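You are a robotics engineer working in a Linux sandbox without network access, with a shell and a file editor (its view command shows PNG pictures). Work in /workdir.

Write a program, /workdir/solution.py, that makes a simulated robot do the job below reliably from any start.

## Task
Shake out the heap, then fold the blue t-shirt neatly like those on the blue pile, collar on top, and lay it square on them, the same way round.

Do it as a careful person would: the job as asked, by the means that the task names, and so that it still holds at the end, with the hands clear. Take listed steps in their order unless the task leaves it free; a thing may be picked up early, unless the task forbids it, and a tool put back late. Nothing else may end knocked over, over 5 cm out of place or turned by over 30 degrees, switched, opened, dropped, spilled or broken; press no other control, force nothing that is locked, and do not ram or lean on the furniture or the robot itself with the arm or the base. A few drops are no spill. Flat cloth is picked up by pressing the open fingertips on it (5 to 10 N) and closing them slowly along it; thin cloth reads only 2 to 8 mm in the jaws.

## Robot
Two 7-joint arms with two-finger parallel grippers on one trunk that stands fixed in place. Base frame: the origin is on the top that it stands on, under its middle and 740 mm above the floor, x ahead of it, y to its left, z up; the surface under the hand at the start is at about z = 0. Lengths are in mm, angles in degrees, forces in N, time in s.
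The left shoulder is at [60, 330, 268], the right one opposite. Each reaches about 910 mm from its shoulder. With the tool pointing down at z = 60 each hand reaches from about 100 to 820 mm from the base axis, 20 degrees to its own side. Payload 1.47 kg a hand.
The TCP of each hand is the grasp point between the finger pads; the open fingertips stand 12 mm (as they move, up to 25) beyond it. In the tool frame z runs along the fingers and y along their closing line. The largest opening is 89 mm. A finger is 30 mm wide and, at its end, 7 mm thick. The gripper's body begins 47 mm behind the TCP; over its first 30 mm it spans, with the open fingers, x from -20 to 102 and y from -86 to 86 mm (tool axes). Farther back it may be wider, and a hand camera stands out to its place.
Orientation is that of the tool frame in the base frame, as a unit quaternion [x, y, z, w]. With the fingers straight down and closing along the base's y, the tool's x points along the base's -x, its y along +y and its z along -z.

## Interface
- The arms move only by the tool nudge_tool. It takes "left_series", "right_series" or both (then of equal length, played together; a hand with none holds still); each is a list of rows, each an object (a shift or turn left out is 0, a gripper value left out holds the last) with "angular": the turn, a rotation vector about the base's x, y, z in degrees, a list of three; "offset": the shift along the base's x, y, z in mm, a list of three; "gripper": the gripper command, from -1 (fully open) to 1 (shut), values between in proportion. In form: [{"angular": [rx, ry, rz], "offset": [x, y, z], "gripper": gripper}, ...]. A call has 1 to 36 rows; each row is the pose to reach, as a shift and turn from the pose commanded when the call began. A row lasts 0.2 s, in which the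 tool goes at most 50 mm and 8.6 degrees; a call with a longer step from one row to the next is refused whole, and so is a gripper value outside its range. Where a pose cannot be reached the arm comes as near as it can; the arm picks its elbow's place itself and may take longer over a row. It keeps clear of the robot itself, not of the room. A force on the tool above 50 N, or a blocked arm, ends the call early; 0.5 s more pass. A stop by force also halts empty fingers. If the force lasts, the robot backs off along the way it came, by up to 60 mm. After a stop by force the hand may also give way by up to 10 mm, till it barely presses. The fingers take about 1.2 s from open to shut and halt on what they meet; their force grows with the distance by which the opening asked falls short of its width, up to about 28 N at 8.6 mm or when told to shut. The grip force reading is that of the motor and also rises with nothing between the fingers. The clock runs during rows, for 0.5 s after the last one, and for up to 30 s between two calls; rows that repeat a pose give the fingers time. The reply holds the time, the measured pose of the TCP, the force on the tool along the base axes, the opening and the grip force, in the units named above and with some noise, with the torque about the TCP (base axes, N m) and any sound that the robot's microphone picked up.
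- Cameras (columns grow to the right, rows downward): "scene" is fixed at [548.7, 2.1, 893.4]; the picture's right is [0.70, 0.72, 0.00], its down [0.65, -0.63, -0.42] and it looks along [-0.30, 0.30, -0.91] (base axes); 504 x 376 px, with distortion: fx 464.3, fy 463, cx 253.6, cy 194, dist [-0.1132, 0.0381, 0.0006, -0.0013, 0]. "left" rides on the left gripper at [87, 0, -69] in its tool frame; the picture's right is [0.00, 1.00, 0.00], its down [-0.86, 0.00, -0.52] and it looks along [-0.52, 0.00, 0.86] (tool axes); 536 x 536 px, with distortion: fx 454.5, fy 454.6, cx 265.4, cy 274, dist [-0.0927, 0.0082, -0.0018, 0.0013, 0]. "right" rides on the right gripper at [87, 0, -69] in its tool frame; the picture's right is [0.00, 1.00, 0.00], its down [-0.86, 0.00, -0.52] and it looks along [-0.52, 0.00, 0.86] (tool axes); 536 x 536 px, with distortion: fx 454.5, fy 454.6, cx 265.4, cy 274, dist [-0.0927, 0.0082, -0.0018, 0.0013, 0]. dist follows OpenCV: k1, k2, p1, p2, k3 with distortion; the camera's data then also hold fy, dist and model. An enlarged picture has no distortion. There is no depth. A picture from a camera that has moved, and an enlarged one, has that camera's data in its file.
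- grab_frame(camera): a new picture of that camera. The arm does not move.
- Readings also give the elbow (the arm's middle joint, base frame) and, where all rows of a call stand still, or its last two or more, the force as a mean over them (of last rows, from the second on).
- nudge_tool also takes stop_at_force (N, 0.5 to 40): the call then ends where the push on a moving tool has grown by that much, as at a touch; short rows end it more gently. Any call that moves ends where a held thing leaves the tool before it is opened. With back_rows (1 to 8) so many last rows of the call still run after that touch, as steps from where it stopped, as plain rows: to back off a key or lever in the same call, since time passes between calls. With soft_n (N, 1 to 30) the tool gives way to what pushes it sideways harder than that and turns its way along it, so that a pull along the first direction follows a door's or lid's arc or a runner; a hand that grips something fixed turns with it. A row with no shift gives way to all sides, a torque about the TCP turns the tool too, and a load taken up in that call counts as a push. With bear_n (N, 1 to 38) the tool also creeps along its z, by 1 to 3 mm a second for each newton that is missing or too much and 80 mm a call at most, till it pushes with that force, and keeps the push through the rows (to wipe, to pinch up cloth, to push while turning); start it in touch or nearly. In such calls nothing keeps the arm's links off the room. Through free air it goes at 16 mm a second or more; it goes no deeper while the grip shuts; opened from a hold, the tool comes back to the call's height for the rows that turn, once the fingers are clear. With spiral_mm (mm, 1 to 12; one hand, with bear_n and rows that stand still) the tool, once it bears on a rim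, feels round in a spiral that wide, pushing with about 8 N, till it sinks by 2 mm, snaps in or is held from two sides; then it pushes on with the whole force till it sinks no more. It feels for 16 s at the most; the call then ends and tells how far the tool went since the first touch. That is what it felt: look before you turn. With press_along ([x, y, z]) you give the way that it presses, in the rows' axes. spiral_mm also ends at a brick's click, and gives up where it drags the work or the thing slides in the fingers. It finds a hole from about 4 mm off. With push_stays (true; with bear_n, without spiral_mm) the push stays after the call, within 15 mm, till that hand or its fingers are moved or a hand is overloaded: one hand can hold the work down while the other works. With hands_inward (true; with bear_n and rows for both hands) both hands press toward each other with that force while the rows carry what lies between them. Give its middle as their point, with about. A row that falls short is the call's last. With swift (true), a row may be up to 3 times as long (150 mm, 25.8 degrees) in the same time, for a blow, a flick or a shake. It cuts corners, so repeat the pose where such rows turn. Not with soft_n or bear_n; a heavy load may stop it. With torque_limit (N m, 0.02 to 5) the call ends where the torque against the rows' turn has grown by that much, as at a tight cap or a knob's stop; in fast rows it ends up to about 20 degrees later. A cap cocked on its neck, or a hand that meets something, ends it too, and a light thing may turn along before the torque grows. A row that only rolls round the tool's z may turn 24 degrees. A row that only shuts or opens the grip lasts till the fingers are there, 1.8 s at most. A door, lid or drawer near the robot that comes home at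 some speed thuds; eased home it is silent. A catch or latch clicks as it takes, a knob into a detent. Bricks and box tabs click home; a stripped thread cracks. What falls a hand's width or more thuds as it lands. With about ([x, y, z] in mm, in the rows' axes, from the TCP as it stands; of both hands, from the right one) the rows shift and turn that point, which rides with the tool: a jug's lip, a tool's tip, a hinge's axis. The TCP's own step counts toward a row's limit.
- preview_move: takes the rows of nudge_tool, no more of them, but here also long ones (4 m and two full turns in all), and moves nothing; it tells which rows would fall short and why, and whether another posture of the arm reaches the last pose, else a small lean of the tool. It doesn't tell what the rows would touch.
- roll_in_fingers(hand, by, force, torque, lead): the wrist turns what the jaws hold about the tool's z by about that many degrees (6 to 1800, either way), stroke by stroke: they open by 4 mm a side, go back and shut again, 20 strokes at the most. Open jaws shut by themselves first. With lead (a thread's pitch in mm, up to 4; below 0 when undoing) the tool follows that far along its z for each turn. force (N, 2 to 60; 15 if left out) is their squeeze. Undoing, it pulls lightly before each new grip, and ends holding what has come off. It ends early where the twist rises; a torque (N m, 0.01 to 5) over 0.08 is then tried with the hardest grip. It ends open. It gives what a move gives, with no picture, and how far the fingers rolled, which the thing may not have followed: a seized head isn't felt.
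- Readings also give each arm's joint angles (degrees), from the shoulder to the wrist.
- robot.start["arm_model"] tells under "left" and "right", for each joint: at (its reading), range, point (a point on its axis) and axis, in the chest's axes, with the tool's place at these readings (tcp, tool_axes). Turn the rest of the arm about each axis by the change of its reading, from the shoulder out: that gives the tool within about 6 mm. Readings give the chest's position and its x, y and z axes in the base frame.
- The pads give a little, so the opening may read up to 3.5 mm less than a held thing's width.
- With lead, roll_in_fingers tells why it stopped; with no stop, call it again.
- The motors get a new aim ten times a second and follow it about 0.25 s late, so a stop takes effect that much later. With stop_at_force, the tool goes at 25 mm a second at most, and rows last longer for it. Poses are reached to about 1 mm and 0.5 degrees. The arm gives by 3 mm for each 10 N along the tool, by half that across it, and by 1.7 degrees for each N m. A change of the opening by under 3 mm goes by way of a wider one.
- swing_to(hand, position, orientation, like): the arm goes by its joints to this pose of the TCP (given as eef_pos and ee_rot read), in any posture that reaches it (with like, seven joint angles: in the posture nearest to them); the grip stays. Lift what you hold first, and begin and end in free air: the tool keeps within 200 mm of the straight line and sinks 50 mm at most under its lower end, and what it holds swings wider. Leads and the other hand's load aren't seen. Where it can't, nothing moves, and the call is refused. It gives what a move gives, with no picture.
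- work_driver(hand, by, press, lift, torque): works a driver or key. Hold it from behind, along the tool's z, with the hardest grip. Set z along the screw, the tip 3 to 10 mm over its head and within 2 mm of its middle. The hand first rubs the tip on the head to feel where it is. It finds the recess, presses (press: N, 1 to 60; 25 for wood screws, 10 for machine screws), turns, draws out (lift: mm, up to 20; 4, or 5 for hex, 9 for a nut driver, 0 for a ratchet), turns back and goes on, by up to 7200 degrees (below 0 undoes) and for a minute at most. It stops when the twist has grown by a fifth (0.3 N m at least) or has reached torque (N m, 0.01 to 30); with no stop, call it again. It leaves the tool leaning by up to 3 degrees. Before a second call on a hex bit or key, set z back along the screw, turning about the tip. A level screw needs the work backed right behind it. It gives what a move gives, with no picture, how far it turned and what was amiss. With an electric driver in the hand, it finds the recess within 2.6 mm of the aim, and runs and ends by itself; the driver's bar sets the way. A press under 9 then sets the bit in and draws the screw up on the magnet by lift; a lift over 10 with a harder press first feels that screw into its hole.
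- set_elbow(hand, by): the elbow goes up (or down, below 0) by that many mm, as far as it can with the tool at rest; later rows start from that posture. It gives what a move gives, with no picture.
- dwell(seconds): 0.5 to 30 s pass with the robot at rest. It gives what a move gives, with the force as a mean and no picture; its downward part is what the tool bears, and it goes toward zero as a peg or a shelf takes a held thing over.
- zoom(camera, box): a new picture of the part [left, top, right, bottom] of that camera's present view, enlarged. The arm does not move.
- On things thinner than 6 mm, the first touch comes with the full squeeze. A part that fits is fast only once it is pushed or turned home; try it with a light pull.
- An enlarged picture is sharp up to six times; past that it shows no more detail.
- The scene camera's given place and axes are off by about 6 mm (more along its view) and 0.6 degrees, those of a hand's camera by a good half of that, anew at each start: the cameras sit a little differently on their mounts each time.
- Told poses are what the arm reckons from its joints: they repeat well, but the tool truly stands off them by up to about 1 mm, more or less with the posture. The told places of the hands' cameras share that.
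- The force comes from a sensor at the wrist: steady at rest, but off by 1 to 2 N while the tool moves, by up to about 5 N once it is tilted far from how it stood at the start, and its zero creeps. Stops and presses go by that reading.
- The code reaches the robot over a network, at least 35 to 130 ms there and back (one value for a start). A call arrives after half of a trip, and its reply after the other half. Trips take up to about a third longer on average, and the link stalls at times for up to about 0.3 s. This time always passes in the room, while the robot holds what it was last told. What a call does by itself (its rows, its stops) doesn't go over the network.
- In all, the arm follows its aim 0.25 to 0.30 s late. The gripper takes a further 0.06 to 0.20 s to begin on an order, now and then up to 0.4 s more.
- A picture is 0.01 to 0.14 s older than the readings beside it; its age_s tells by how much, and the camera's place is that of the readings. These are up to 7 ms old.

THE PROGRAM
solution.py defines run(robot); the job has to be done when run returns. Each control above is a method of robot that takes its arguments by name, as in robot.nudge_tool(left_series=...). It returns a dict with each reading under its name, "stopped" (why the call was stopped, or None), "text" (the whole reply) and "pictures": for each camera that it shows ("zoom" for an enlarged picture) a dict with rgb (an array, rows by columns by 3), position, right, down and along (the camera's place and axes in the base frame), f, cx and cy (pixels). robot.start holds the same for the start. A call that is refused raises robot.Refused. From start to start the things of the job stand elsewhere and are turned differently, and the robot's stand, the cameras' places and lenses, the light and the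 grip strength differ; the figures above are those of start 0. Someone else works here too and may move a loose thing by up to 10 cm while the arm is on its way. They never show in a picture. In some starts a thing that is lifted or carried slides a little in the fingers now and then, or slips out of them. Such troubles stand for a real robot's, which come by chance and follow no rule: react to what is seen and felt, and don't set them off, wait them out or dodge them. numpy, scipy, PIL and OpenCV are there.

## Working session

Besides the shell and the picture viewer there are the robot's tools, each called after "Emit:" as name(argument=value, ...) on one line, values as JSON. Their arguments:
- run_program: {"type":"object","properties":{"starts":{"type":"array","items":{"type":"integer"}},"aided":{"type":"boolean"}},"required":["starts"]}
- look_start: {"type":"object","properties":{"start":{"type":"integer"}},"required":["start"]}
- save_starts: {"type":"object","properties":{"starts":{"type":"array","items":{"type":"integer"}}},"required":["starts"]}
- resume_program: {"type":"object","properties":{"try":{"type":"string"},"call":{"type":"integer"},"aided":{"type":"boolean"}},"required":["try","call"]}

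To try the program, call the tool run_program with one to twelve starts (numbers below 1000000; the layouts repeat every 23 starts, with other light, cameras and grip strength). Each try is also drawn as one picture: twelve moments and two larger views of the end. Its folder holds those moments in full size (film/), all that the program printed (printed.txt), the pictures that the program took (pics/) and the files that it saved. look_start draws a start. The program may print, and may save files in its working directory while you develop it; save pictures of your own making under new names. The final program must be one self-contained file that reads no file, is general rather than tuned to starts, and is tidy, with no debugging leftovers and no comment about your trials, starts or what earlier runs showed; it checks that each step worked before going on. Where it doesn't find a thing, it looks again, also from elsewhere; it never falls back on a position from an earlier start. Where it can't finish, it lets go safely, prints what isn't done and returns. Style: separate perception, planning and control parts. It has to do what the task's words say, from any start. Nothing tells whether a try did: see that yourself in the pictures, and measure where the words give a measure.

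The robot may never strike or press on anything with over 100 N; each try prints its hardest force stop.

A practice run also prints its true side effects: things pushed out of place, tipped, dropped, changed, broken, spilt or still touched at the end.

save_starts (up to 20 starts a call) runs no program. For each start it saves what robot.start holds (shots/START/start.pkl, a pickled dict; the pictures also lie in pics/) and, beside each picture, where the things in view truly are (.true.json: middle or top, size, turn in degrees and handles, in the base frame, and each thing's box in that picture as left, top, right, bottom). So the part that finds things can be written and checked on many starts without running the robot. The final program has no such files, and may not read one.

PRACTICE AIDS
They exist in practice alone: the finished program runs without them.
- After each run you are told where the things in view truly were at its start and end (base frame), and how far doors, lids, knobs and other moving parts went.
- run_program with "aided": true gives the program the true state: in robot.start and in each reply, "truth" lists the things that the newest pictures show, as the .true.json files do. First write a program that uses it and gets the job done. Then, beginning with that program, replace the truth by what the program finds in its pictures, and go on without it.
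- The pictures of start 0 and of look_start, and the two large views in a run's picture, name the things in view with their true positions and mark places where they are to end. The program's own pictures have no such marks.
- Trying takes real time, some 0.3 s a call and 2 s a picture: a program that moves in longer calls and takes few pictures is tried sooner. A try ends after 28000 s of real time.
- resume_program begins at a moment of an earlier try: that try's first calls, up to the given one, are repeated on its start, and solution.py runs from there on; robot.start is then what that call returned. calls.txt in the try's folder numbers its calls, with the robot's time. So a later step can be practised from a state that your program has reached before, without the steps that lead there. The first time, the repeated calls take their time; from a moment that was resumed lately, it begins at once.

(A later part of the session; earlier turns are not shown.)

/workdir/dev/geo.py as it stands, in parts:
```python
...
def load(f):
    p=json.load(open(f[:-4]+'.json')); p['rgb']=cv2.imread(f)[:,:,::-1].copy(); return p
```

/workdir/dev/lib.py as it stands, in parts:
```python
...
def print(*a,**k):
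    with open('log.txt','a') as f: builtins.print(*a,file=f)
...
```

Emit:
run_program(starts=[2,25])

```text
start 2: the program ran to its end; ended at 41 s after 20 calls; force stops 4, the hardest at 59 N; side effects: none; picture: runs/021_start2/film.png
truly, at the start (base frame, mm): blue t-shirt middle [531.0, 228.0, 36.0], its own corners (two of the hem, then the upper outer ends) [[475.0, 283.0, 2.0], [534.0, 240.0, 2.0], [501.0, 129.0, 1.0], [550.0, 325.0, 1.0]], the middle of its top edge [582.0, 161.0, 5.0], 19% lying open; folded blue t-shirt middle [404.0, 491.0, 31.0], turned -135.0 degrees; folded blue t-shirt middle [413.0, 486.0, 10.0], turned -137.0 degrees
truly, at the end (base frame, mm): blue t-shirt middle [531.0, 228.0, 36.0], its own corners (two of the hem, then the upper outer ends) [[475.0, 283.0, 2.0], [534.0, 240.0, 2.0], [501.0, 129.0, 1.0], [550.0, 325.0, 1.0]], the middle of its top edge [582.0, 161.0, 5.0], 19% lying open; folded blue t-shirt middle [404.0, 491.0, 31.0], turned -135.0 degrees; folded blue t-shirt middle [413.0, 486.0, 10.0], turned -137.0 degrees
same 220 0 147 [0.5, 0.9, 0.0] p) (hand on the other arm); the commanded pose is now the measured one
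same 220 12 101 [1.8, -0.3, 0.7] p) (hand on the other arm); the commanded pose is now the measured one
same 480 0 145 [0.9, 0.1, -0.9] p) (hand on the other arm); the commanded pose is now the measured one
same 480 12 99 [0.5, 0.8, -0.2] p) (hand on the other arm); the commanded pose is now the measured one

start 25: the program ran to its end; ended at 41 s after 17 calls; force stops 0; side effects: none; picture: runs/021_start25/film.png
truly, at the start (base frame, mm): blue t-shirt middle [531.0, 228.0, 36.0], its own corners (two of the hem, then the upper outer ends) [[475.0, 283.0, 2.0], [534.0, 240.0, 2.0], [501.0, 129.0, 1.0], [550.0, 325.0, 1.0]], the middle of its top edge [582.0, 161.0, 5.0], 19% lying open; folded blue t-shirt middle [404.0, 491.0, 31.0], turned -135.0 degrees; folded blue t-shirt middle [413.0, 486.0, 10.0], turned -137.0 degrees
truly, at the end (base frame, mm): blue t-shirt middle [531.0, 228.0, 36.0], its own corners (two of the hem, then the upper outer ends) [[475.0, 283.0, 2.0], [534.0, 240.0, 2.0], [501.0, 129.0, 1.0], [550.0, 325.0, 1.0]], the middle of its top edge [582.0, 161.0, 5.0], 19% lying open; folded blue t-shirt middle [404.0, 491.0, 31.0], turned -135.0 degrees; folded blue t-shirt middle [413.0, 486.0, 10.0], turned -137.0 degrees
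out 350 0 104 [-0.2, 0.1, 0.4] ed (hand on the other arm); the commanded pose is now the measured one
side 350 0 128 [4.2, 5.3, -1.3] ed (hand on the other arm); the commanded pose is now the measured one
diag 350 0 100 [0.7, 0.4, 0.3] ed (hand on the other arm); the commanded pose is now the measured one
```

```bash
cd /workdir; ls; ls dev runs | head -80; cat dev/kin.py; cat dev/ctl.py; cat dev/geo.py
```

```text
dev
pics
runs
shots
solution.py
start0
view
dev:
__pycache__
ctl.py
fitik.py
geo.py
kin.py
lib.py
mont.py
ov.py
sheet.py
sheet2.py

runs:
002_start1
004_start0
005_start0
006_start0
006_start23
006_start46
006_start69
007_start46
008_start46
009_start117
009_start140
009_start163
009_start186
009_start2
009_start209
009_start232
009_start25
009_start255
009_start48
009_start71
009_start94
010_start2
010_start209
010_start94
011_start71
012_start71
013_start71
014_start71
015_start71
016_start71
017_start71
018_start71
019_start278
019_start301
019_start324
019_start347
019_start370
019_start393
019_start416
019_start439
019_start462
019_start485
019_start508
019_start531
020_start2300
020_start2301
020_start2302
020_start2303
020_start2304
020_start2305
020_start2306
020_start2308
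020_start2309
020_start2310
020_start2317
020_start2319
021_start2
021_start25
import numpy as np
from scipy.spatial.transform import Rotation as Rot
def rodr(a,t):
    K=np.array([[0,-a[2],a[1]],[a[2],0,-a[0]],[-a[1],a[0],0]])
    return np.eye(3)+np.sin(t)*K+(1-np.cos(t))*K@K
class Arm:
    def __init__(s,start,h):
        m=start['arm_model'][h]; c=np.array(start['chest position'])
        s.at=np.array(m['at']); s.rng=np.array(m['range']); s.pt=np.array(m['point'])+c
        s.ax=np.array(m['axis']); s.ax/=np.linalg.norm(s.ax,axis=1)[:,None]
        s.tcp=np.array(m['tcp'])+c; s.R=Rot.from_matrix(np.array(m['tool_axes']).T).as_matrix()
    def fk(s,q):
        R=np.eye(3); t=np.zeros(3); P=[];A=[]
        for i in range(7):
            P.append(R@s.pt[i]+t); A.append(R@s.ax[i])
            r=rodr(s.ax[i],np.radians(q[i]-s.at[i]))
            t=t+R@(s.pt[i]-r@s.pt[i]); R=R@r
        return R@s.tcp+t,R@s.R,np.array(P),np.array(A)
    def ik(s,p,R,q0,it=60,bias=0.1):
        q=np.array(q0,float); R=R.as_matrix() if hasattr(R,'as_matrix') else R
        for k in range(it):
            t,r,P,A=s.fk(q)
            e=np.r_[(p-t)/300,Rot.from_matrix(R@r.T).as_rotvec()]
            J=np.vstack([np.cross(A,t-P).T/300,A.T])
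            n=np.linalg.norm(e)
            if n>0.3: e=e*0.3/n
            Ji=J.T@np.linalg.inv(J@J.T+1e-3*np.eye(6))
            z=np.zeros(7); z[2]=-np.radians(q[2])*bias if k<it-10 else 0
            q=np.clip(q+np.degrees(Ji@e+(np.eye(7)-Ji@J)@z),s.rng[:,0]+2,s.rng[:,1]-2)
        t,r,P,A=s.fk(q)
        return q,np.linalg.norm(p-t),np.degrees(Rot.from_matrix(R@r.T).magnitude())
    def step(s,q,p,R,free=None):
        t,r,P,A=s.fk(q); e=np.r_[(p-t)/1000,Rot.from_matrix(R@r.T).as_rotvec()]
        J=np.vstack([np.cross(A,t-P).T/1000,A.T])
        if free is not None: J=J*free
        d=np.degrees(J.T@np.linalg.solve(J@J.T+1e-4*np.eye(6),e))
        return q+d*min(1,15/max(np.abs(d).max(),1e-9)),np.linalg.norm(e*[1000,1000,1000,300,300,300])
    def posture(s,p,R,twist=0):
        w=p-240*R[:,2]-s.pt[0]; a=np.degrees(np.arctan2(w[1],w[0]))
        n=s.ax[1]; a0=np.degrees(np.arctan2(-n[0],n[1]))
        sg=np.sign(s.ax[0][2])
        j1=(s.at[0]+sg*(a-a0)+180)%360-180
        q=np.array([j1,0,twist,120,0,60,0.]); t,r,P,A=s.fk(q)
        q[6]=np.degrees(Rot.from_matrix(R@r.T).as_rotvec()@A[6])
        for i in range(40):
            q,e=s.step(q,p,R,np.array([1,1,0,1,1,1,1.]))
            if e<.2: break
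        return q,e
import os, time, builtins, numpy as np
from scipy.spatial.transform import Rotation as Rot
from kin import Arm
def log(*a):
    with open('log.txt','a') as f: builtins.print(*a,file=f)
def runno(): return int(os.getcwd().split('/')[-1].split('_')[0])
def startno(): return int(os.getcwd().split('start')[-1].split('_')[0])
H=('left','right')
SH={'left':np.array([60,330.]),'right':np.array([60,-330.])}
DOWN=Rot.from_quat([0,1,0,0])
def unit(v): v=np.array(v,float); return v/np.linalg.norm(v)
def az(v): return float(np.degrees(np.arctan2(v[1],v[0])))
def dirv(a): return np.array([np.cos(np.radians(a)),np.sin(np.radians(a))])
def AW(a,w): return (a*np.array([1,1.])+(548-w)*np.array([1,-1.]))/np.sqrt(2)
def tip(gap): return np.sqrt(55**2-(gap/2-9)**2)-30
def leanrot(l): return Rot.from_rotvec([l[1],-l[0],0],degrees=True)
def pose(xy,z,yaw,gap,lean=(0,0)): return np.array([xy[0],xy[1],z,yaw,lean[0],lean[1],gap],float)
def rot(p): return leanrot(p[4:6])*Rot.from_euler('z',p[3],degrees=True)*DOWN
def tippose(xy,z,yaw,gap,lean=(0,0)):
    p=pose(xy,z,yaw,gap,lean); p[:3]-=rot(p).apply([0,0,tip(gap)]); return p
def but(p,**k):
    p=p.copy()
    for n,v in k.items():
        if n=='dz': p[2]+=v
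        elif n=='by': p[:len(v)]+=v
        elif n=='back': p[:3]-=rot(p).apply([0,0,v])
        else: p[{'xy':slice(0,2),'z':2,'yaw':3,'lean':slice(4,6),'gap':6}[n]]=v
    return p
def pick_yaw(h,xy,closing,pref=-170):
    mid=az(np.array(xy[:2])-SH[h])+pref; y=closing-90
    return y+180*np.round((mid-y)/180)
class C:
    def __init__(s,robot):
        s.r=robot; s.last=robot.start; s.t0=time.time(); s.truth=None; s.pile=None
        if 'left_eef_pos' not in s.last: s.last=robot.dwell(seconds=0.5)
        s.gap={h:(s.last[h+'_finger_gap'] if s.last[h+'_finger_gap']>15 else 0) for h in H}
        s.tr(robot.start)
    def at(s,h):
        p=np.array(s.last[h+'_eef_pos']); R=Rot.from_quat(s.last[h+'_ee_rot']); z=R.apply([0,0,1])
        l=np.degrees(np.arccos(np.clip(-z[2],-1,1)))*z[:2]/max(np.hypot(*z[:2]),1e-9)
        y=az((leanrot(l).inv()*R).apply([-1,0,0])); mid=az(p[:2]-200*z[:2]-SH[h])-180+s.last[h+'_joint angles'][6]*(1 if h=='left' else -1)
        return pose(p,p[2],y+360*np.round((mid-y)/360),s.gap[h],l)
    def note(s,tag):
        l=s.last
        extra=[x for x in l['text'].split('\n') if not any(x.startswith(k) for k in('hardest','stops so','left_','right_','time','chest','left joints','right joints'))]
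        log(f"[{time.time()-s.t0:6.1f}] t={l['time']} {tag} stop={l['stopped']} {extra}")
        if (l['stopped'] or extra) and tag not in('stretch','in'): print(l['time'],tag,str(extra)[:130])
        for h in H: log('    ',h[0],s.at(h).round().astype(int).tolist(),'F',l[h+'_wrist_force'],'gap',l[h+'_finger_gap'],'J',[int(j) for j in l[h+'_joint angles']])
    def tr(s,l):
        for t in l.get('truth',[]) or []:
            if t['name']=='blue t-shirt':
                s.truth=t; log('     T',{k:v for k,v in t.items() if k not in('name','box')})
            elif t['name']=='folded blue t-shirt' and t['centre'][2]>25: s.pile=t
    def look(s,c):
        l=s.r.grab_frame(camera=c); log('look',c); s.tr(l); return l['pictures'][c]
    def go(s,tag,*wps,step=45,hold=0,**kw):
        hands=[h for h in H if any(h in w for w in wps)]
        cur={h:s.at(h) for h in hands}; seq=[]
        for w in wps:
            goal={h:w.get(h,cur[h]) for h in hands}; n=w.get('n',1)
            for h in hands:
                d=goal[h]-cur[h]
                n=max(n,int(np.ceil(np.linalg.norm(d[:3])/w.get('step',step))),int(np.ceil(np.linalg.norm(d[3:6])/(24 if kw.get('swift') else 8))))
            seq+=[{h:cur[h]+(goal[h]-cur[h])*i/n for h in hands} for i in range(1,n+1)]; cur=goal
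        seq+=[seq[-1]]*hold
        while seq:
            o={h:s.at(h) for h in hands}; k=0
            while k<min(36,len(seq)) and all((rot(seq[k][h])*rot(o[h]).inv()).magnitude()<2.9 for h in hands): k+=1
            part,seq=seq[:k],seq[k:]
            ser={h+'_series':[{'offset':(e[h][:3]-o[h][:3]).tolist(),'angular':(rot(e[h])*rot(o[h]).inv()).as_rotvec(degrees=True).tolist(),'gripper':float(np.clip(1-2*e[h][6]/89,-1,1))} for e in part] for h in hands}
            s.last=s.r.nudge_tool(**ser,**kw)
            for h in hands: s.gap[h]=part[-1][h][6]
            s.note(tag)
    def pinch(s,hands,force=6,n=5):
        ser={}
        for h in hands:
            g=1-2*s.gap[h]/89; gs=[g]*2+[float(x) for x in np.linspace(g,1,n+1)[1:]]+[1,1]
            ser[h+'_series']=[{'gripper':x,'angular':[0,0,0.3*(i%2)]} for i,x in enumerate(gs)]; s.gap[h]=0
        s.last=s.r.nudge_tool(bear_n=force,**ser); s.note('pinch')
    def reach(s,tag,goals,zsafe=130):
        o={h:s.at(h) for h in goals}
        up={h:but(o[h],z=max(o[h][2],zsafe)) for h in goals}
        s.go(tag,*([up] if any(o[h][2]<zsafe-5 for h in goals) else []),{h:but(p,z=max(p[2],zsafe)) for h,p in goals.items()},*([goals] if any(p[2]<zsafe for p in goals.values()) else []))
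def viewpose(xy,height,yaw):
    p=pose(xy,height,yaw,89,31.1*dirv(yaw+180)); p[:3]-=rot(p).apply([87,0,-69]); return p
def arms(robot):
    import pickle
    st=robot.start if 'arm_model' in robot.start else pickle.load(open(f'/workdir/shots/{startno()%23}/start.pkl','rb'))
    return {h:Arm(st,h) for h in H}
def tidy(c,h,twist=0):
    p=c.at(h); q,e=arms(c.r)[h].posture(p[:3],rot(p).as_matrix(),twist); log('posture',q.round(),e)
    c.last=c.r.swing_to(hand=h,position=p[:3].tolist(),orientation=rot(p).as_quat().tolist(),like=q.tolist()); c.note('swing')
import numpy as np, cv2
def project(p,P):
    P=np.asarray(P,float); d=P-np.asarray(p['position'])
    z=d@np.asarray(p['along']); x=d@np.asarray(p['right'])/z; y=d@np.asarray(p['down'])/z
    k=p.get('dist'); r2=x*x+y*y
    ok=(z>1)&(r2<1.2)
    if k is not None:
        g=1+k[0]*r2+k[1]*r2*r2+k[4]*r2**3
        x,y=x*g+2*k[2]*x*y+k[3]*(r2+2*x*x), y*g+k[2]*(r2+2*y*y)+2*k[3]*x*y
    u=p['f']*x+p['cx']; v=p.get('fy',p['f'])*y+p['cy']
    return np.stack([np.where(ok,u,-1e4),np.where(ok,v,-1e4)],-1)
def ortho(p,x0,x1,y0,y1,res,z=0):
    xs=np.arange(x1,x0,-res); ys=np.arange(y1,y0,-res)
    X,Y=np.meshgrid(xs,ys,indexing='ij')
    uv=project(p,np.stack([X,Y,np.full_like(X,z,dtype=float)],-1)).astype(np.float32)
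    im=cv2.remap(p['rgb'],uv[...,0],uv[...,1],cv2.INTER_LINEAR)
    h,w=p['rgb'].shape[:2]
    return im,(uv[...,0]>=0)&(uv[...,0]<w-1)&(uv[...,1]>=0)&(uv[...,1]<h-1)
import json
def load(f):
    p=json.load(open(f[:-4]+'.json')); p['rgb']=cv2.imread(f)[:,:,::-1].copy(); return p
```

```bash
cd /workdir; cat solution.py; cat dev/ov.py dev/mont.py; ls shots/0 shots/0/pics; ls runs/020_start2300 runs/020_start2300/pics
```

```text
import sys; sys.path.insert(0,'/workdir/dev')
from ctl import *
def run(robot):
    c=C(robot)
    def test(name,yl,yr,w,lean,gap=34,th=45):
        u=dirv(th); m=AW(330,w)
        c.go('pre',{'left':pose(m+u*140,200,yl,gap,-u*lean),'right':pose(m-u*140,200,yr,gap,u*lean)})
        tidy(c,'left'); tidy(c,'right')
        c.go('in',{'left':pose(m+u*20,200,yl,gap,-u*lean),'right':pose(m-u*20,200,yr,gap,u*lean)},step=7)
        print(name,w,lean,round(np.linalg.norm((c.at('left')-c.at('right'))[:3])),c.last['left_wrist_force'],c.last['text'].split('\n')[-1][-70:])
        c.go('out',{'left':pose(m+u*140,200,yl,gap,-u*lean),'right':pose(m-u*140,200,yr,gap,u*lean)})
    if startno()==2:
        for w in (220,480):
            for lean in (0,12): test('same',-135,-135,w,lean)
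    else:
        test('out',-90,-270,350,0,th=90); test('side',-225,-225,350,0); test('diag',-90,0,350,0)
import sys; sys.path.insert(0,'/workdir/dev')
from geo import *
def grid(im,x1,y1,res,step=50):
    im=im[:,:,::-1].copy(); h,w=im.shape[:2]
    for x in range(int(x1//step*step),int(x1-h*res),-step):
        r=int((x1-x)/res); cv2.line(im,(0,r),(w,r),(0,0,0) if x%100==0 else (90,90,90),1); cv2.putText(im,str(x),(2,r-2),0,.4,(0,0,255),1)
    for y in range(int(y1//step*step),int(y1-w*res),-step):
        c=int((y1-y)/res); cv2.line(im,(c,0),(c,h),(0,0,0) if y%100==0 else (90,90,90),1); cv2.putText(im,str(y),(c+2,10),0,.4,(0,0,255),1)
    return im
if __name__=='__main__':
    x0,x1,y0,y1,res,z=map(float,sys.argv[1:7]); T=[]
    for f in sys.argv[7:]:
        im,ok=ortho(load(f),x0,x1,y0,y1,res,z); g=grid(im,x1,y1,res); T.append(cv2.addWeighted(g,.5,im[:,:,::-1],.5,0))
    n=min(len(T),3)
    while len(T)%n: T.append(T[0]*0)
    cv2.imwrite('/workdir/view/a.png',np.vstack([np.hstack(T[i:i+n]) for i in range(0,len(T),n)]))
import cv2,numpy as np,sys,glob
# usage: mont.py out cols size files...
out,cols,size=sys.argv[1],int(sys.argv[2]),int(sys.argv[3])
ims=[]
for f in sys.argv[4:]:
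    im=cv2.imread(f); s=size/max(im.shape[:2]); im=cv2.resize(im,None,fx=s,fy=s,interpolation=cv2.INTER_AREA if s<1 else cv2.INTER_CUBIC)
    ims.append((f,im))
H=max(i.shape[0] for f,i in ims); W=max(i.shape[1] for f,i in ims); T=[]
for f,im in ims:
    c=np.zeros((H,W,3),np.uint8); c[:im.shape[0],:im.shape[1]]=im
    p=f.split('/'); cv2.putText(c,(p[1].split('start')[-1]+' ' if len(p)>2 else '')+p[-1][:-4],(3,14),0,0.5,(0,0,255),1,cv2.LINE_AA); T.append(c)
while len(T)%cols: T.append(np.zeros_like(T[0]))
cv2.imwrite(out,np.vstack([np.hstack(T[i:i+cols]) for i in range(0,len(T),cols)]))
shots/0:
pics
start.pkl

shots/0/pics:
000_left.json
000_left.png
000_left.true.json
000_right.json
000_right.png
000_right.true.json
000_scene.json
000_scene.png
000_scene.true.json
runs/020_start2300:
calls.txt
film
film.png
log.txt
pics
printed.txt
solution.py

runs/020_start2300/pics:
000_left.json
000_left.png
000_right.json
000_right.png
000_scene.json
000_scene.png
004_left.json
004_left.png
005_right.json
005_right.png
006_scene.json
006_scene.png
008_left.json
008_left.png
009_right.json
009_right.png
010_scene.json
010_scene.png
```

```bash
cd /workdir; cat runs/019_start531/solution.py; echo ------; cat runs/017_start71/solution.py; echo -----; cat runs/020_start2300/solution.py; echo ----; cat runs/012_start71/solution.py; echo; echo ---; cat runs/016_start71/solution.py
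```

```text
import sys; sys.path.insert(0,'/workdir/dev')
from ctl import *
class Pair:
    def __init__(s,c):
        s.c=c; s.o={h:c.at(h) for h in H}; d=(s.o['left']-s.o['right'])[:2]; s.phi=az(d); s.half=np.linalg.norm(d)/2; s.mid=(s.o['left']+s.o['right'])[:2]/2
    def at(s,xy,z,phi=45,half=None,lean=(0,0),**k):
        u=dirv(phi)*(half or s.half)
        return {**{h:pose(xy+sg*u,z,s.o[h][3]+phi-s.phi,0,lean) for h,sg in zip(H,(1,-1))},**k}
def run(robot):
    c=C(robot); v=startno()//23-12
    def shake(d,n=3):
        o={h:c.at(h) for h in H}; w=[]
        for i in range(n): w+=[{h:but(o[h],by=d) for h in H}]*2+[o]*2
        c.go('shake',*w,step=149,swift=True)
    def release(): c.go('open',{**{h:but(c.at(h),gap=30) for h in H},'n':3},{h:but(c.at(h),gap=30,back=100) for h in H})
    def view():
        c.reach('view',{'left':viewpose(AW(330,330),600,-130),'right':pose([360,-200],200,-150,50)}); c.look('left')
    def grab(pts,cl,g=34,z=130):
        yaw={h:pick_yaw(h,pts[h],cl) for h in H}
        c.reach('near',{h:pose(pts[h],z,yaw[h],g) for h in H}); tidy(c,'right',-15)
        c.go('down',{h:tippose(pts[h],6,yaw[h],g) for h in H}); c.pinch(H); return Pair(c)
    T=c.truth; c2,c3=[np.array(T['own_corners'][i][:2]) for i in(2,3)]
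    r=az(c3-c2)-az([27,201]); M=Rot.from_euler('z',r,degrees=True).as_matrix()[:2,:2]
    X=lambda p:c2+M@(np.array(p,float)-[526,99])
    P=grab({'left':X([550,317]),'right':X([560,92])},90+r,z=170)
    S=dirv(-45)
    c.go('lift',P.at(P.mid,150,P.phi),P.at(AW(340,330),450,50,175))
    c.go('stretch',P.at(AW(340,330),450,50,270),step=20,stop_at_force=3); P=Pair(c)
    shake([*(-S*140),-30])
    if v<3:
        c.go('lay',P.at(AW(330,180),370),P.at(AW(330,450),60),P.at(AW(330,470),35)); release(); view()
        n=np.array(c.truth['neck'][:2]); k=np.array(c.truth['own_corners'])[:2,:2]; u=unit(k[0]-k[1]); u*=np.sign(u@dirv(45)); s=np.array([u[1],-u[0]])
        t=[90,120,120][v]; back=[22,36,36][v]
        P=grab({'left':n+u*t-s*back,'right':n-u*t-s*back},az(s))
        if v<2: c.go('unfold',P.at(P.mid-s*60,100,P.phi),P.at(P.mid-s*160,110,P.phi),P.at(P.mid-s*260,40,P.phi,lean=s*25),step=30)
        else:
            c.go('lift',P.at(AW(330,320),200),P.at(AW(330,200),470)); c.go('lay',P.at(AW(330,230),400),P.at(AW(330,520),70),P.at(AW(330,560),38,lean=s*25))
        release(); view(); return
    c.go('lay',P.at(AW(330,480),370,50),P.at(AW(330,170),60),P.at(AW(330,150),35)); release(); view()
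    def hem(v):
        k=[np.array(x[:2],float) for x in c.truth['own_corners'][:2]]; k.sort(key=lambda p:-p[1]); L,R=k
        u=unit(L-R); n=np.array([u[1],-u[0]]); n*=np.sign(n@(L-np.array(c.truth['centre'][:2])))
        P=grab({'left':L-u*18-n*8,'right':R+u*18-n*8},az(n))
        c.go('lift',P.at(AW(330,340),250,P.phi),P.at(AW(330,340),500))
        if v in(4,): shake([*(dirv(45)*100),0])
        if v in(5,8,9,10,11): shake([*(-S*140),-30])
        if v==7: shake([0,0,-140])
        if v in(3,4,9,7): c.go('back',P.at(AW(330,560),490),hold=8)
        if v in(3,4,9): c.go('lay',P.at(AW(330,500),440),P.at(AW(330,400),350),P.at(AW(330,150),60),P.at(AW(330,130),30))
        if v in(5,6):
            c.go('back',P.at(AW(330,560),490),hold=3)
            c.go('lay',P.at(AW(330,450),420),P.at(AW(330,160),70),P.at(AW(330,135),35),step=140,swift=True)
        if v==7: c.go('lay',P.at(AW(330,500),400),P.at(AW(330,300),280),P.at(AW(330,150),60),P.at(AW(330,130),30))
        if v==8:
            c.go('lay',P.at(AW(330,330),430),P.at(AW(330,560),230),P.at(AW(330,540),430),P.at(AW(330,400),340),P.at(AW(330,150),60),P.at(AW(330,130),30))
        if v==10:
            c.go('lay',P.at(AW(330,560),470),P.at(AW(330,500),420),*[P.at(AW(330+40*(-1)**i,480-i*35),400-i*35) for i in range(5)],P.at(AW(330,150),60),P.at(AW(330,130),30))
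        if v==11:
            c.go('lay',P.at(AW(330,300),490),P.at(AW(330,580),490),P.at(AW(330,580),490),P.at(AW(330,450),380),P.at(AW(330,160),70),P.at(AW(330,135),35),step=140,swift=True)
        release(); view()
    hem(v)
    if v==9: hem(3)
------
import sys; sys.path.insert(0,'/workdir/dev')
from ctl import *
def run(robot):
    c=C(robot); v=runno()%2
    O=np.array([234,205.]); S=unit([.728,-.686]); T=np.array([-S[1],S[0]])
    X=lambda s,t:O+S*s+T*t
    def view(xy,h=400):
        c.reach('view',{'left':viewpose(xy,h,-130),'right':pose([330,-250],250,-150,50)}); return c.look('left')
    if v==1: pts={'left':(420,84),'right':(420,-84)}; cl=az(T); g=34; s0=420
    else: pts={'left':(420,0)}; cl=az(S); g=48; s0=400
    s1=2*229-s0+45; F=(s0+s1)/2; r=s0-F
    hs=list(pts); yaw={h:pick_yaw(h,X(F,pts[h][1]),cl) for h in hs}
    c.reach('near',{h:pose(X(300,pts[h][1]*1.3),150,yaw[h],g) for h in hs})
    for h in hs: tidy(c,h,-20 if h=='right' else 0)
    c.reach('over',{h:tippose(X(*pts[h]),7,yaw[h],g) for h in hs})
    c.pinch(hs); wps=[]
    for a in (25,50,75,100,125,150,170,180):
        wps.append({'n':2,**{h:tippose(X(F+r*np.cos(np.radians(a)),pts[h][1]*.97),r*np.sin(np.radians(a))*.8+6+18*a/180,yaw[h],0) for h in hs}})
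    c.go('fold',*wps)
    c.go('open',{**{h:but(c.at(h),gap=20) for h in hs},'n':3},{h:but(c.at(h),gap=20,by=-S*15,back=15) for h in hs},{h:but(c.at(h),gap=20,by=-S*25,back=100) for h in hs})
    view(X(120,0))
    P=np.array([404,491.]); D=dirv(135); h='left'
    k=np.array(c.truth['corners'])[:,:2]; sf=np.sort((k-O)@S)[2:].mean(); log('fold at',sf)
    g=44 if v==1 else 60; yaw=pick_yaw(h,X(sf,0),az(S),-140)
    c.reach('over',{h:tippose(X(sf-g/2+8,0),9,yaw,g)})
    c.pinch([h]); y2=yaw+(az(-D)-az(S))
    c.go('lift',{h:tippose(X(sf-30,0),100,yaw,0),'n':4},{h:tippose(X(sf-120,0),250,yaw,0),'n':6})
    c.look('scene')
    E=P-D*114
    c.go('carry',{h:tippose(E-D*70,245,y2,0),'step':35},hold=2)
    c.look('scene')
    c.go('lay',{h:tippose(E+D*20,225,y2,0),'step':25},{h:tippose(E+D*170,85,y2,0),'step':25},{h:tippose(E+D*215,52,y2,0),'step':15})
    c.go('open',{h:but(c.at(h),gap=35),'n':4},{h:but(c.at(h),gap=35,back=100)})
    view(P)
-----
import sys; sys.path.insert(0,'/workdir/dev')
from ctl import *
def run(robot):
    c=C(robot); o={h:c.at(h) for h in H}; a={h:az(o[h][:2]-SH[h]) for h in H}
    xy={h:SH[h]+dirv(a[h])*min(np.linalg.norm(o[h][:2]-SH[h]),470) for h in H}
    c.go('up',{h:pose(xy[h],470,a[h]-180,0) for h in H})
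    for k in('left','right','scene'): c.look(k)
    c.go('top',{h:viewpose(xy[h]+dirv(a[h])*40,620,a[h]-180)*[1,1,1,1,1,1,0] for h in H})
    for k in('left','right','scene'): c.look(k)
    if startno()%23==2:
        c.go('pre',{'left':pose(AW(470,300),150,-135,34),'right':pose(AW(190,300),150,-135,34)})
        for w in (140,500):
          for lean in (0,10,20):
            for d in (200,180,165,150,135,120,100):
                g={'left':pose(AW(330+d/2,w),30,-135,34,-dirv(45)*lean),'right':pose(AW(330-d/2,w),30,-135,34,dirv(45)*lean)}
                r=robot.preview_move(**{h+'_series':[{'offset':(g[h][:3]-c.at(h)[:3]).tolist(),'angular':(rot(g[h])*rot(c.at(h)).inv()).as_rotvec(degrees=True).tolist()}] for h in H})
                log(w,lean,d,{k:v for k,v in r.items() if k not in('pictures','truth')})
----
import sys; sys.path.insert(0,'/workdir/dev')
from ctl import *
def run(robot):
    c=C(robot); v=runno()%2
    O=np.array([232,210.]); S=np.array([.736,-.678]); T=np.array([.678,.736])
    X=lambda s,t:O+S*s+T*t
    def view(h=480):
        c.reach('view',{'left':viewpose(X(220,0),h,-130),'right':pose([330,-250],250,-150,50)}); return c.look('left')
    def side(sg,pts,rest):
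        g=34; yaw={h:pick_yaw(h,X(*pts[h]),az(T)) for h in H}
        c.reach('over',{h:tippose(X(pts[h][0],sg*pts[h][1]),6,yaw[h],g) for h in H})
        c.pinch(H); wps=[]
        for a in (30,60,90,120,150,170,180):
            w={'n':2}
            for h in H:
                s,t=rest[h]; r=t-92
                if a>90: r-=8*(a-90)/90
                lean=T*sg*(0 if v==0 else max(0,a-60)/120*35)
                w[h]=tippose(X(s,sg*(92+r*np.cos(np.radians(a)))),r*np.sin(np.radians(a))*(.85 if r>100 else 1)+(12 if v==0 else 16)*a/180,yaw[h],0,lean)
            wps.append(w)
        c.go('fold',*wps)
        c.go('open',{**{h:but(c.at(h),gap=20) for h in H},'n':3},{h:but(c.at(h),gap=20,by=-T*sg*20,back=15) for h in H},{h:but(c.at(h),gap=20,by=-T*sg*30,back=100) for h in H})
    side(1,{'left':(122,222),'right':(410,150)},{'left':(122,208),'right':(410,136)})
    view()
    side(-1,{'left':(150,185),'right':(410,152)},{'left':(130,200),'right':(410,138)})
    view()

---
import sys; sys.path.insert(0,'/workdir/dev')
from ctl import *
def run(robot):
    c=C(robot); v=runno()%2
    O=np.array([234,205.]); S=unit([.728,-.686]); T=np.array([-S[1],S[0]])
    X=lambda s,t:O+S*s+T*t
    def view(xy,h=400):
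        c.reach('view',{'left':viewpose(xy,h,-130),'right':pose([330,-250],250,-150,50)}); return c.look('left')
    if v==1: pts={'left':(420,84),'right':(420,-84)}; cl=az(T); g=34; s0=420
    else: pts={'left':(430,0)}; cl=az(S); g=34; s0=415
    s1=2*229-s0+45; F=(s0+s1)/2; r=s0-F
    hs=list(pts); yaw={h:pick_yaw(h,X(F,pts[h][1]),cl) for h in hs}
    c.reach('over',{h:tippose(X(*pts[h]),7,yaw[h],g) for h in hs})
    c.pinch(hs); wps=[]
    for a in (25,50,75,100,125,150,170,180):
        wps.append({'n':2,**{h:tippose(X(F+r*np.cos(np.radians(a)),pts[h][1]*.97),r*np.sin(np.radians(a))*.8+6+18*a/180,yaw[h],0) for h in hs}})
    c.go('fold',*wps)
    c.go('open',{**{h:but(c.at(h),gap=20) for h in hs},'n':3},{h:but(c.at(h),gap=20,by=-S*15,back=15) for h in hs},{h:but(c.at(h),gap=20,by=-S*25,back=100) for h in hs})
    view(X(120,0))
    P=np.array([404,491.]); D=dirv(135); h='left'
    k=np.array(c.truth['corners'])[:,:2]; sf=np.sort((k-O)@S)[2:].mean(); log('fold at',sf)
    g=44 if v==1 else 60; yaw=pick_yaw(h,X(sf,0),az(S),-140)
    c.reach('over',{h:tippose(X(sf-g/2+8,0),9,yaw,g)})
    c.pinch([h]); y2=yaw+(az(-D)-az(S))
    c.go('lift',{h:tippose(X(sf-30,0),100,yaw,0),'n':4},{h:tippose(X(sf-120,0),250,yaw,0),'n':6})
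    c.look('scene')
    E=P-D*114
    c.go('carry',{h:tippose(E-D*70,245,y2,0),'step':35},hold=2)
    c.look('scene')
    c.go('lay',{h:tippose(E+D*20,225,y2,0),'step':25},{h:tippose(E+D*170,85,y2,0),'step':25},{h:tippose(E+D*215,52,y2,0),'step':15})
    c.go('open',{h:but(c.at(h),gap=35),'n':4},{h:but(c.at(h),gap=35,back=100)})
    view(P)
```

```bash
cd /workdir; python3 dev/mont.py view/a.png 5 380 $(for i in $(seq 0 22); do echo shots/$i/pics/000_scene.png; done); cat shots/0/pics/000_scene.true.json; python3 -c "
import pickle
s=pickle.load(open('shots/0/start.pkl','rb')); print(s.keys()); print(s['arm_model']['left']); print(s['pictures']['scene'].keys())"
```

```text
{"time_s": 0.0, "things": [{"name": "blue t-shirt", "centre": [545.0, 201.0, 36.0], "corners": [[504.0, 305.0, 9.0], [522.0, 86.0, 5.0], [601.0, 122.0, 13.0], [560.0, 319.0, 6.0]], "top_z": 125.0, "own_corners": [[483.0, 250.0, 2.0], [547.0, 214.0, 2.0], [526.0, 99.0, 1.0], [553.0, 300.0, 1.0]], "lies_open": 0.19, "neck": [603.0, 140.0, 5.0], "box": [271, 272, 374, 380]}, {"name": "folded blue t-shirt", "centre": [307.0, 450.0, 31.0], "size": [189.0, 229.0, 21.0], "yaw": -130.0, "tilt": 0, "foot_top_z": [21.0, 42.0], "box": [274, 117, 367, 210]}, {"name": "folded blue t-shirt", "centre": [320.0, 446.0, 10.0], "size": [189.0, 229.0, 21.0], "yaw": -133.0, "tilt": 0, "foot_top_z": [-2.0, 22.0], "box": [281, 130, 366, 215]}]}dict_keys(['stopped', 'text', 'time', 'left_eef_pos', 'left_ee_rot', 'left_wrist_force', 'left_moment', 'left_finger_gap', 'left_grasp_force', 'left_joint angles', 'left_elbow', 'right_eef_pos', 'right_ee_rot', 'right_wrist_force', 'right_moment', 'right_finger_gap', 'right_grasp_force', 'right_joint angles', 'right_elbow', 'chest position', 'chest axes', 'pictures', 'arm_model'])
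{'at': [-39.38, -39.1, 12.75, 126.67, 7.95, 91.59, 150.67], 'range': [[-175.0, 175.0], [-116.0, 118.0], [-175.0, 175.0], [-3.0, 181.0], [-175.0, 175.0], [-95.0, 178.0], [-175.0, 175.0]], 'point': [[60.0, 330.0, 0.0], [60.0, 330.0, 0.0], [-82.8, 212.7, 227.4], [-44.8, 229.0, 259.7], [257.4, 385.4, 346.7], [257.4, 385.4, 346.7], [323.9, 422.6, 249.9]], 'axis': [[0.0, 0.0, -1.0], [-0.6345, 0.7729, 0.0], [0.4875, 0.4002, -0.776], [-0.4865, 0.8625, 0.1392], [-0.8727, -0.4874, -0.03], [-0.4876, 0.8731, 0.001], [-0.0015, -0.0019, 1.0]], 'slides': [False, False, False, False, False, False, False], 'tcp': [324.1, 422.9, 100.1], 'tool_axes': [[-1.0, 0.0026, -0.0015], [0.0026, 1.0, 0.002], [0.0015, 0.0019, -1.0]]}
dict_keys(['position', 'right', 'down', 'along', 'f', 'cx', 'cy', 'fy', 'dist', 'model', 'age_s', 'rgb'])
```

View /workdir/view/a.png

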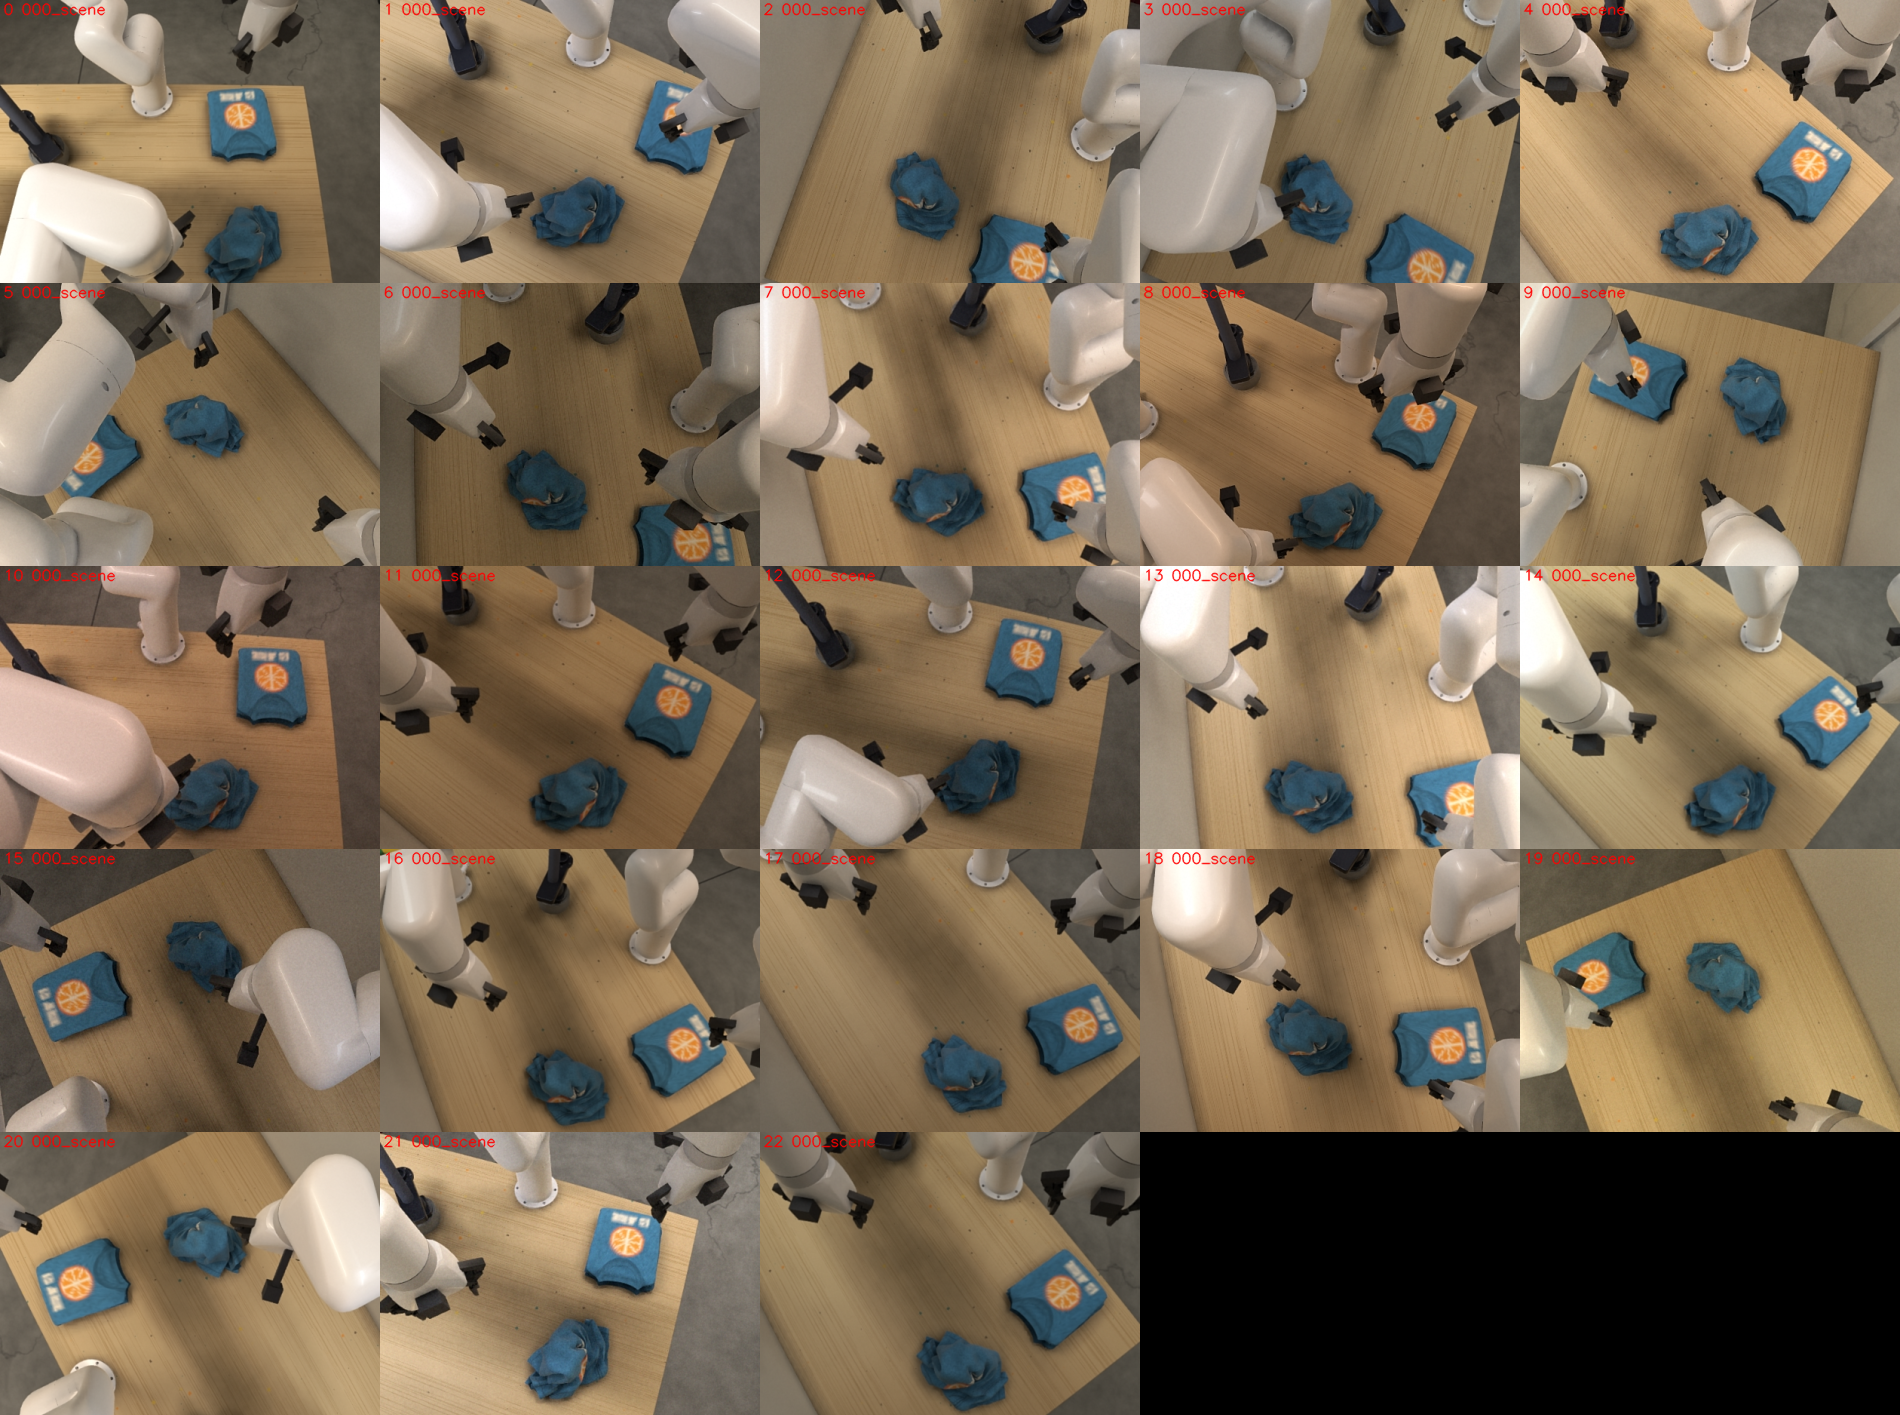

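```bash
cd /workdir; python3 dev/mont.py view/a.png 7 270 $(for s in 2300 2303 2305 2309 2310 2319; do for f in 000_left 000_right 004_left 005_right 008_left 009_right 010_scene; do echo runs/020_start$s/pics/$f.png; done; done)
```

```text
[ WARN:0@0.136] global loadsave.cpp:275 findDecoder imread_('runs/020_start2303/pics/004_left.png'): can't open/read file: check file path/integrity
Traceback (most recent call last):
  File "/workdir/dev/mont.py", line 6, in <module>
    im=cv2.imread(f); s=size/max(im.shape[:2]); im=cv2.resize(im,None,fx=s,fy=s,interpolation=cv2.INTER_AREA if s<1 else cv2.INTER_CUBIC)
                                 ^^^^^^^^
AttributeError: 'NoneType' object has no attribute 'shape'
```

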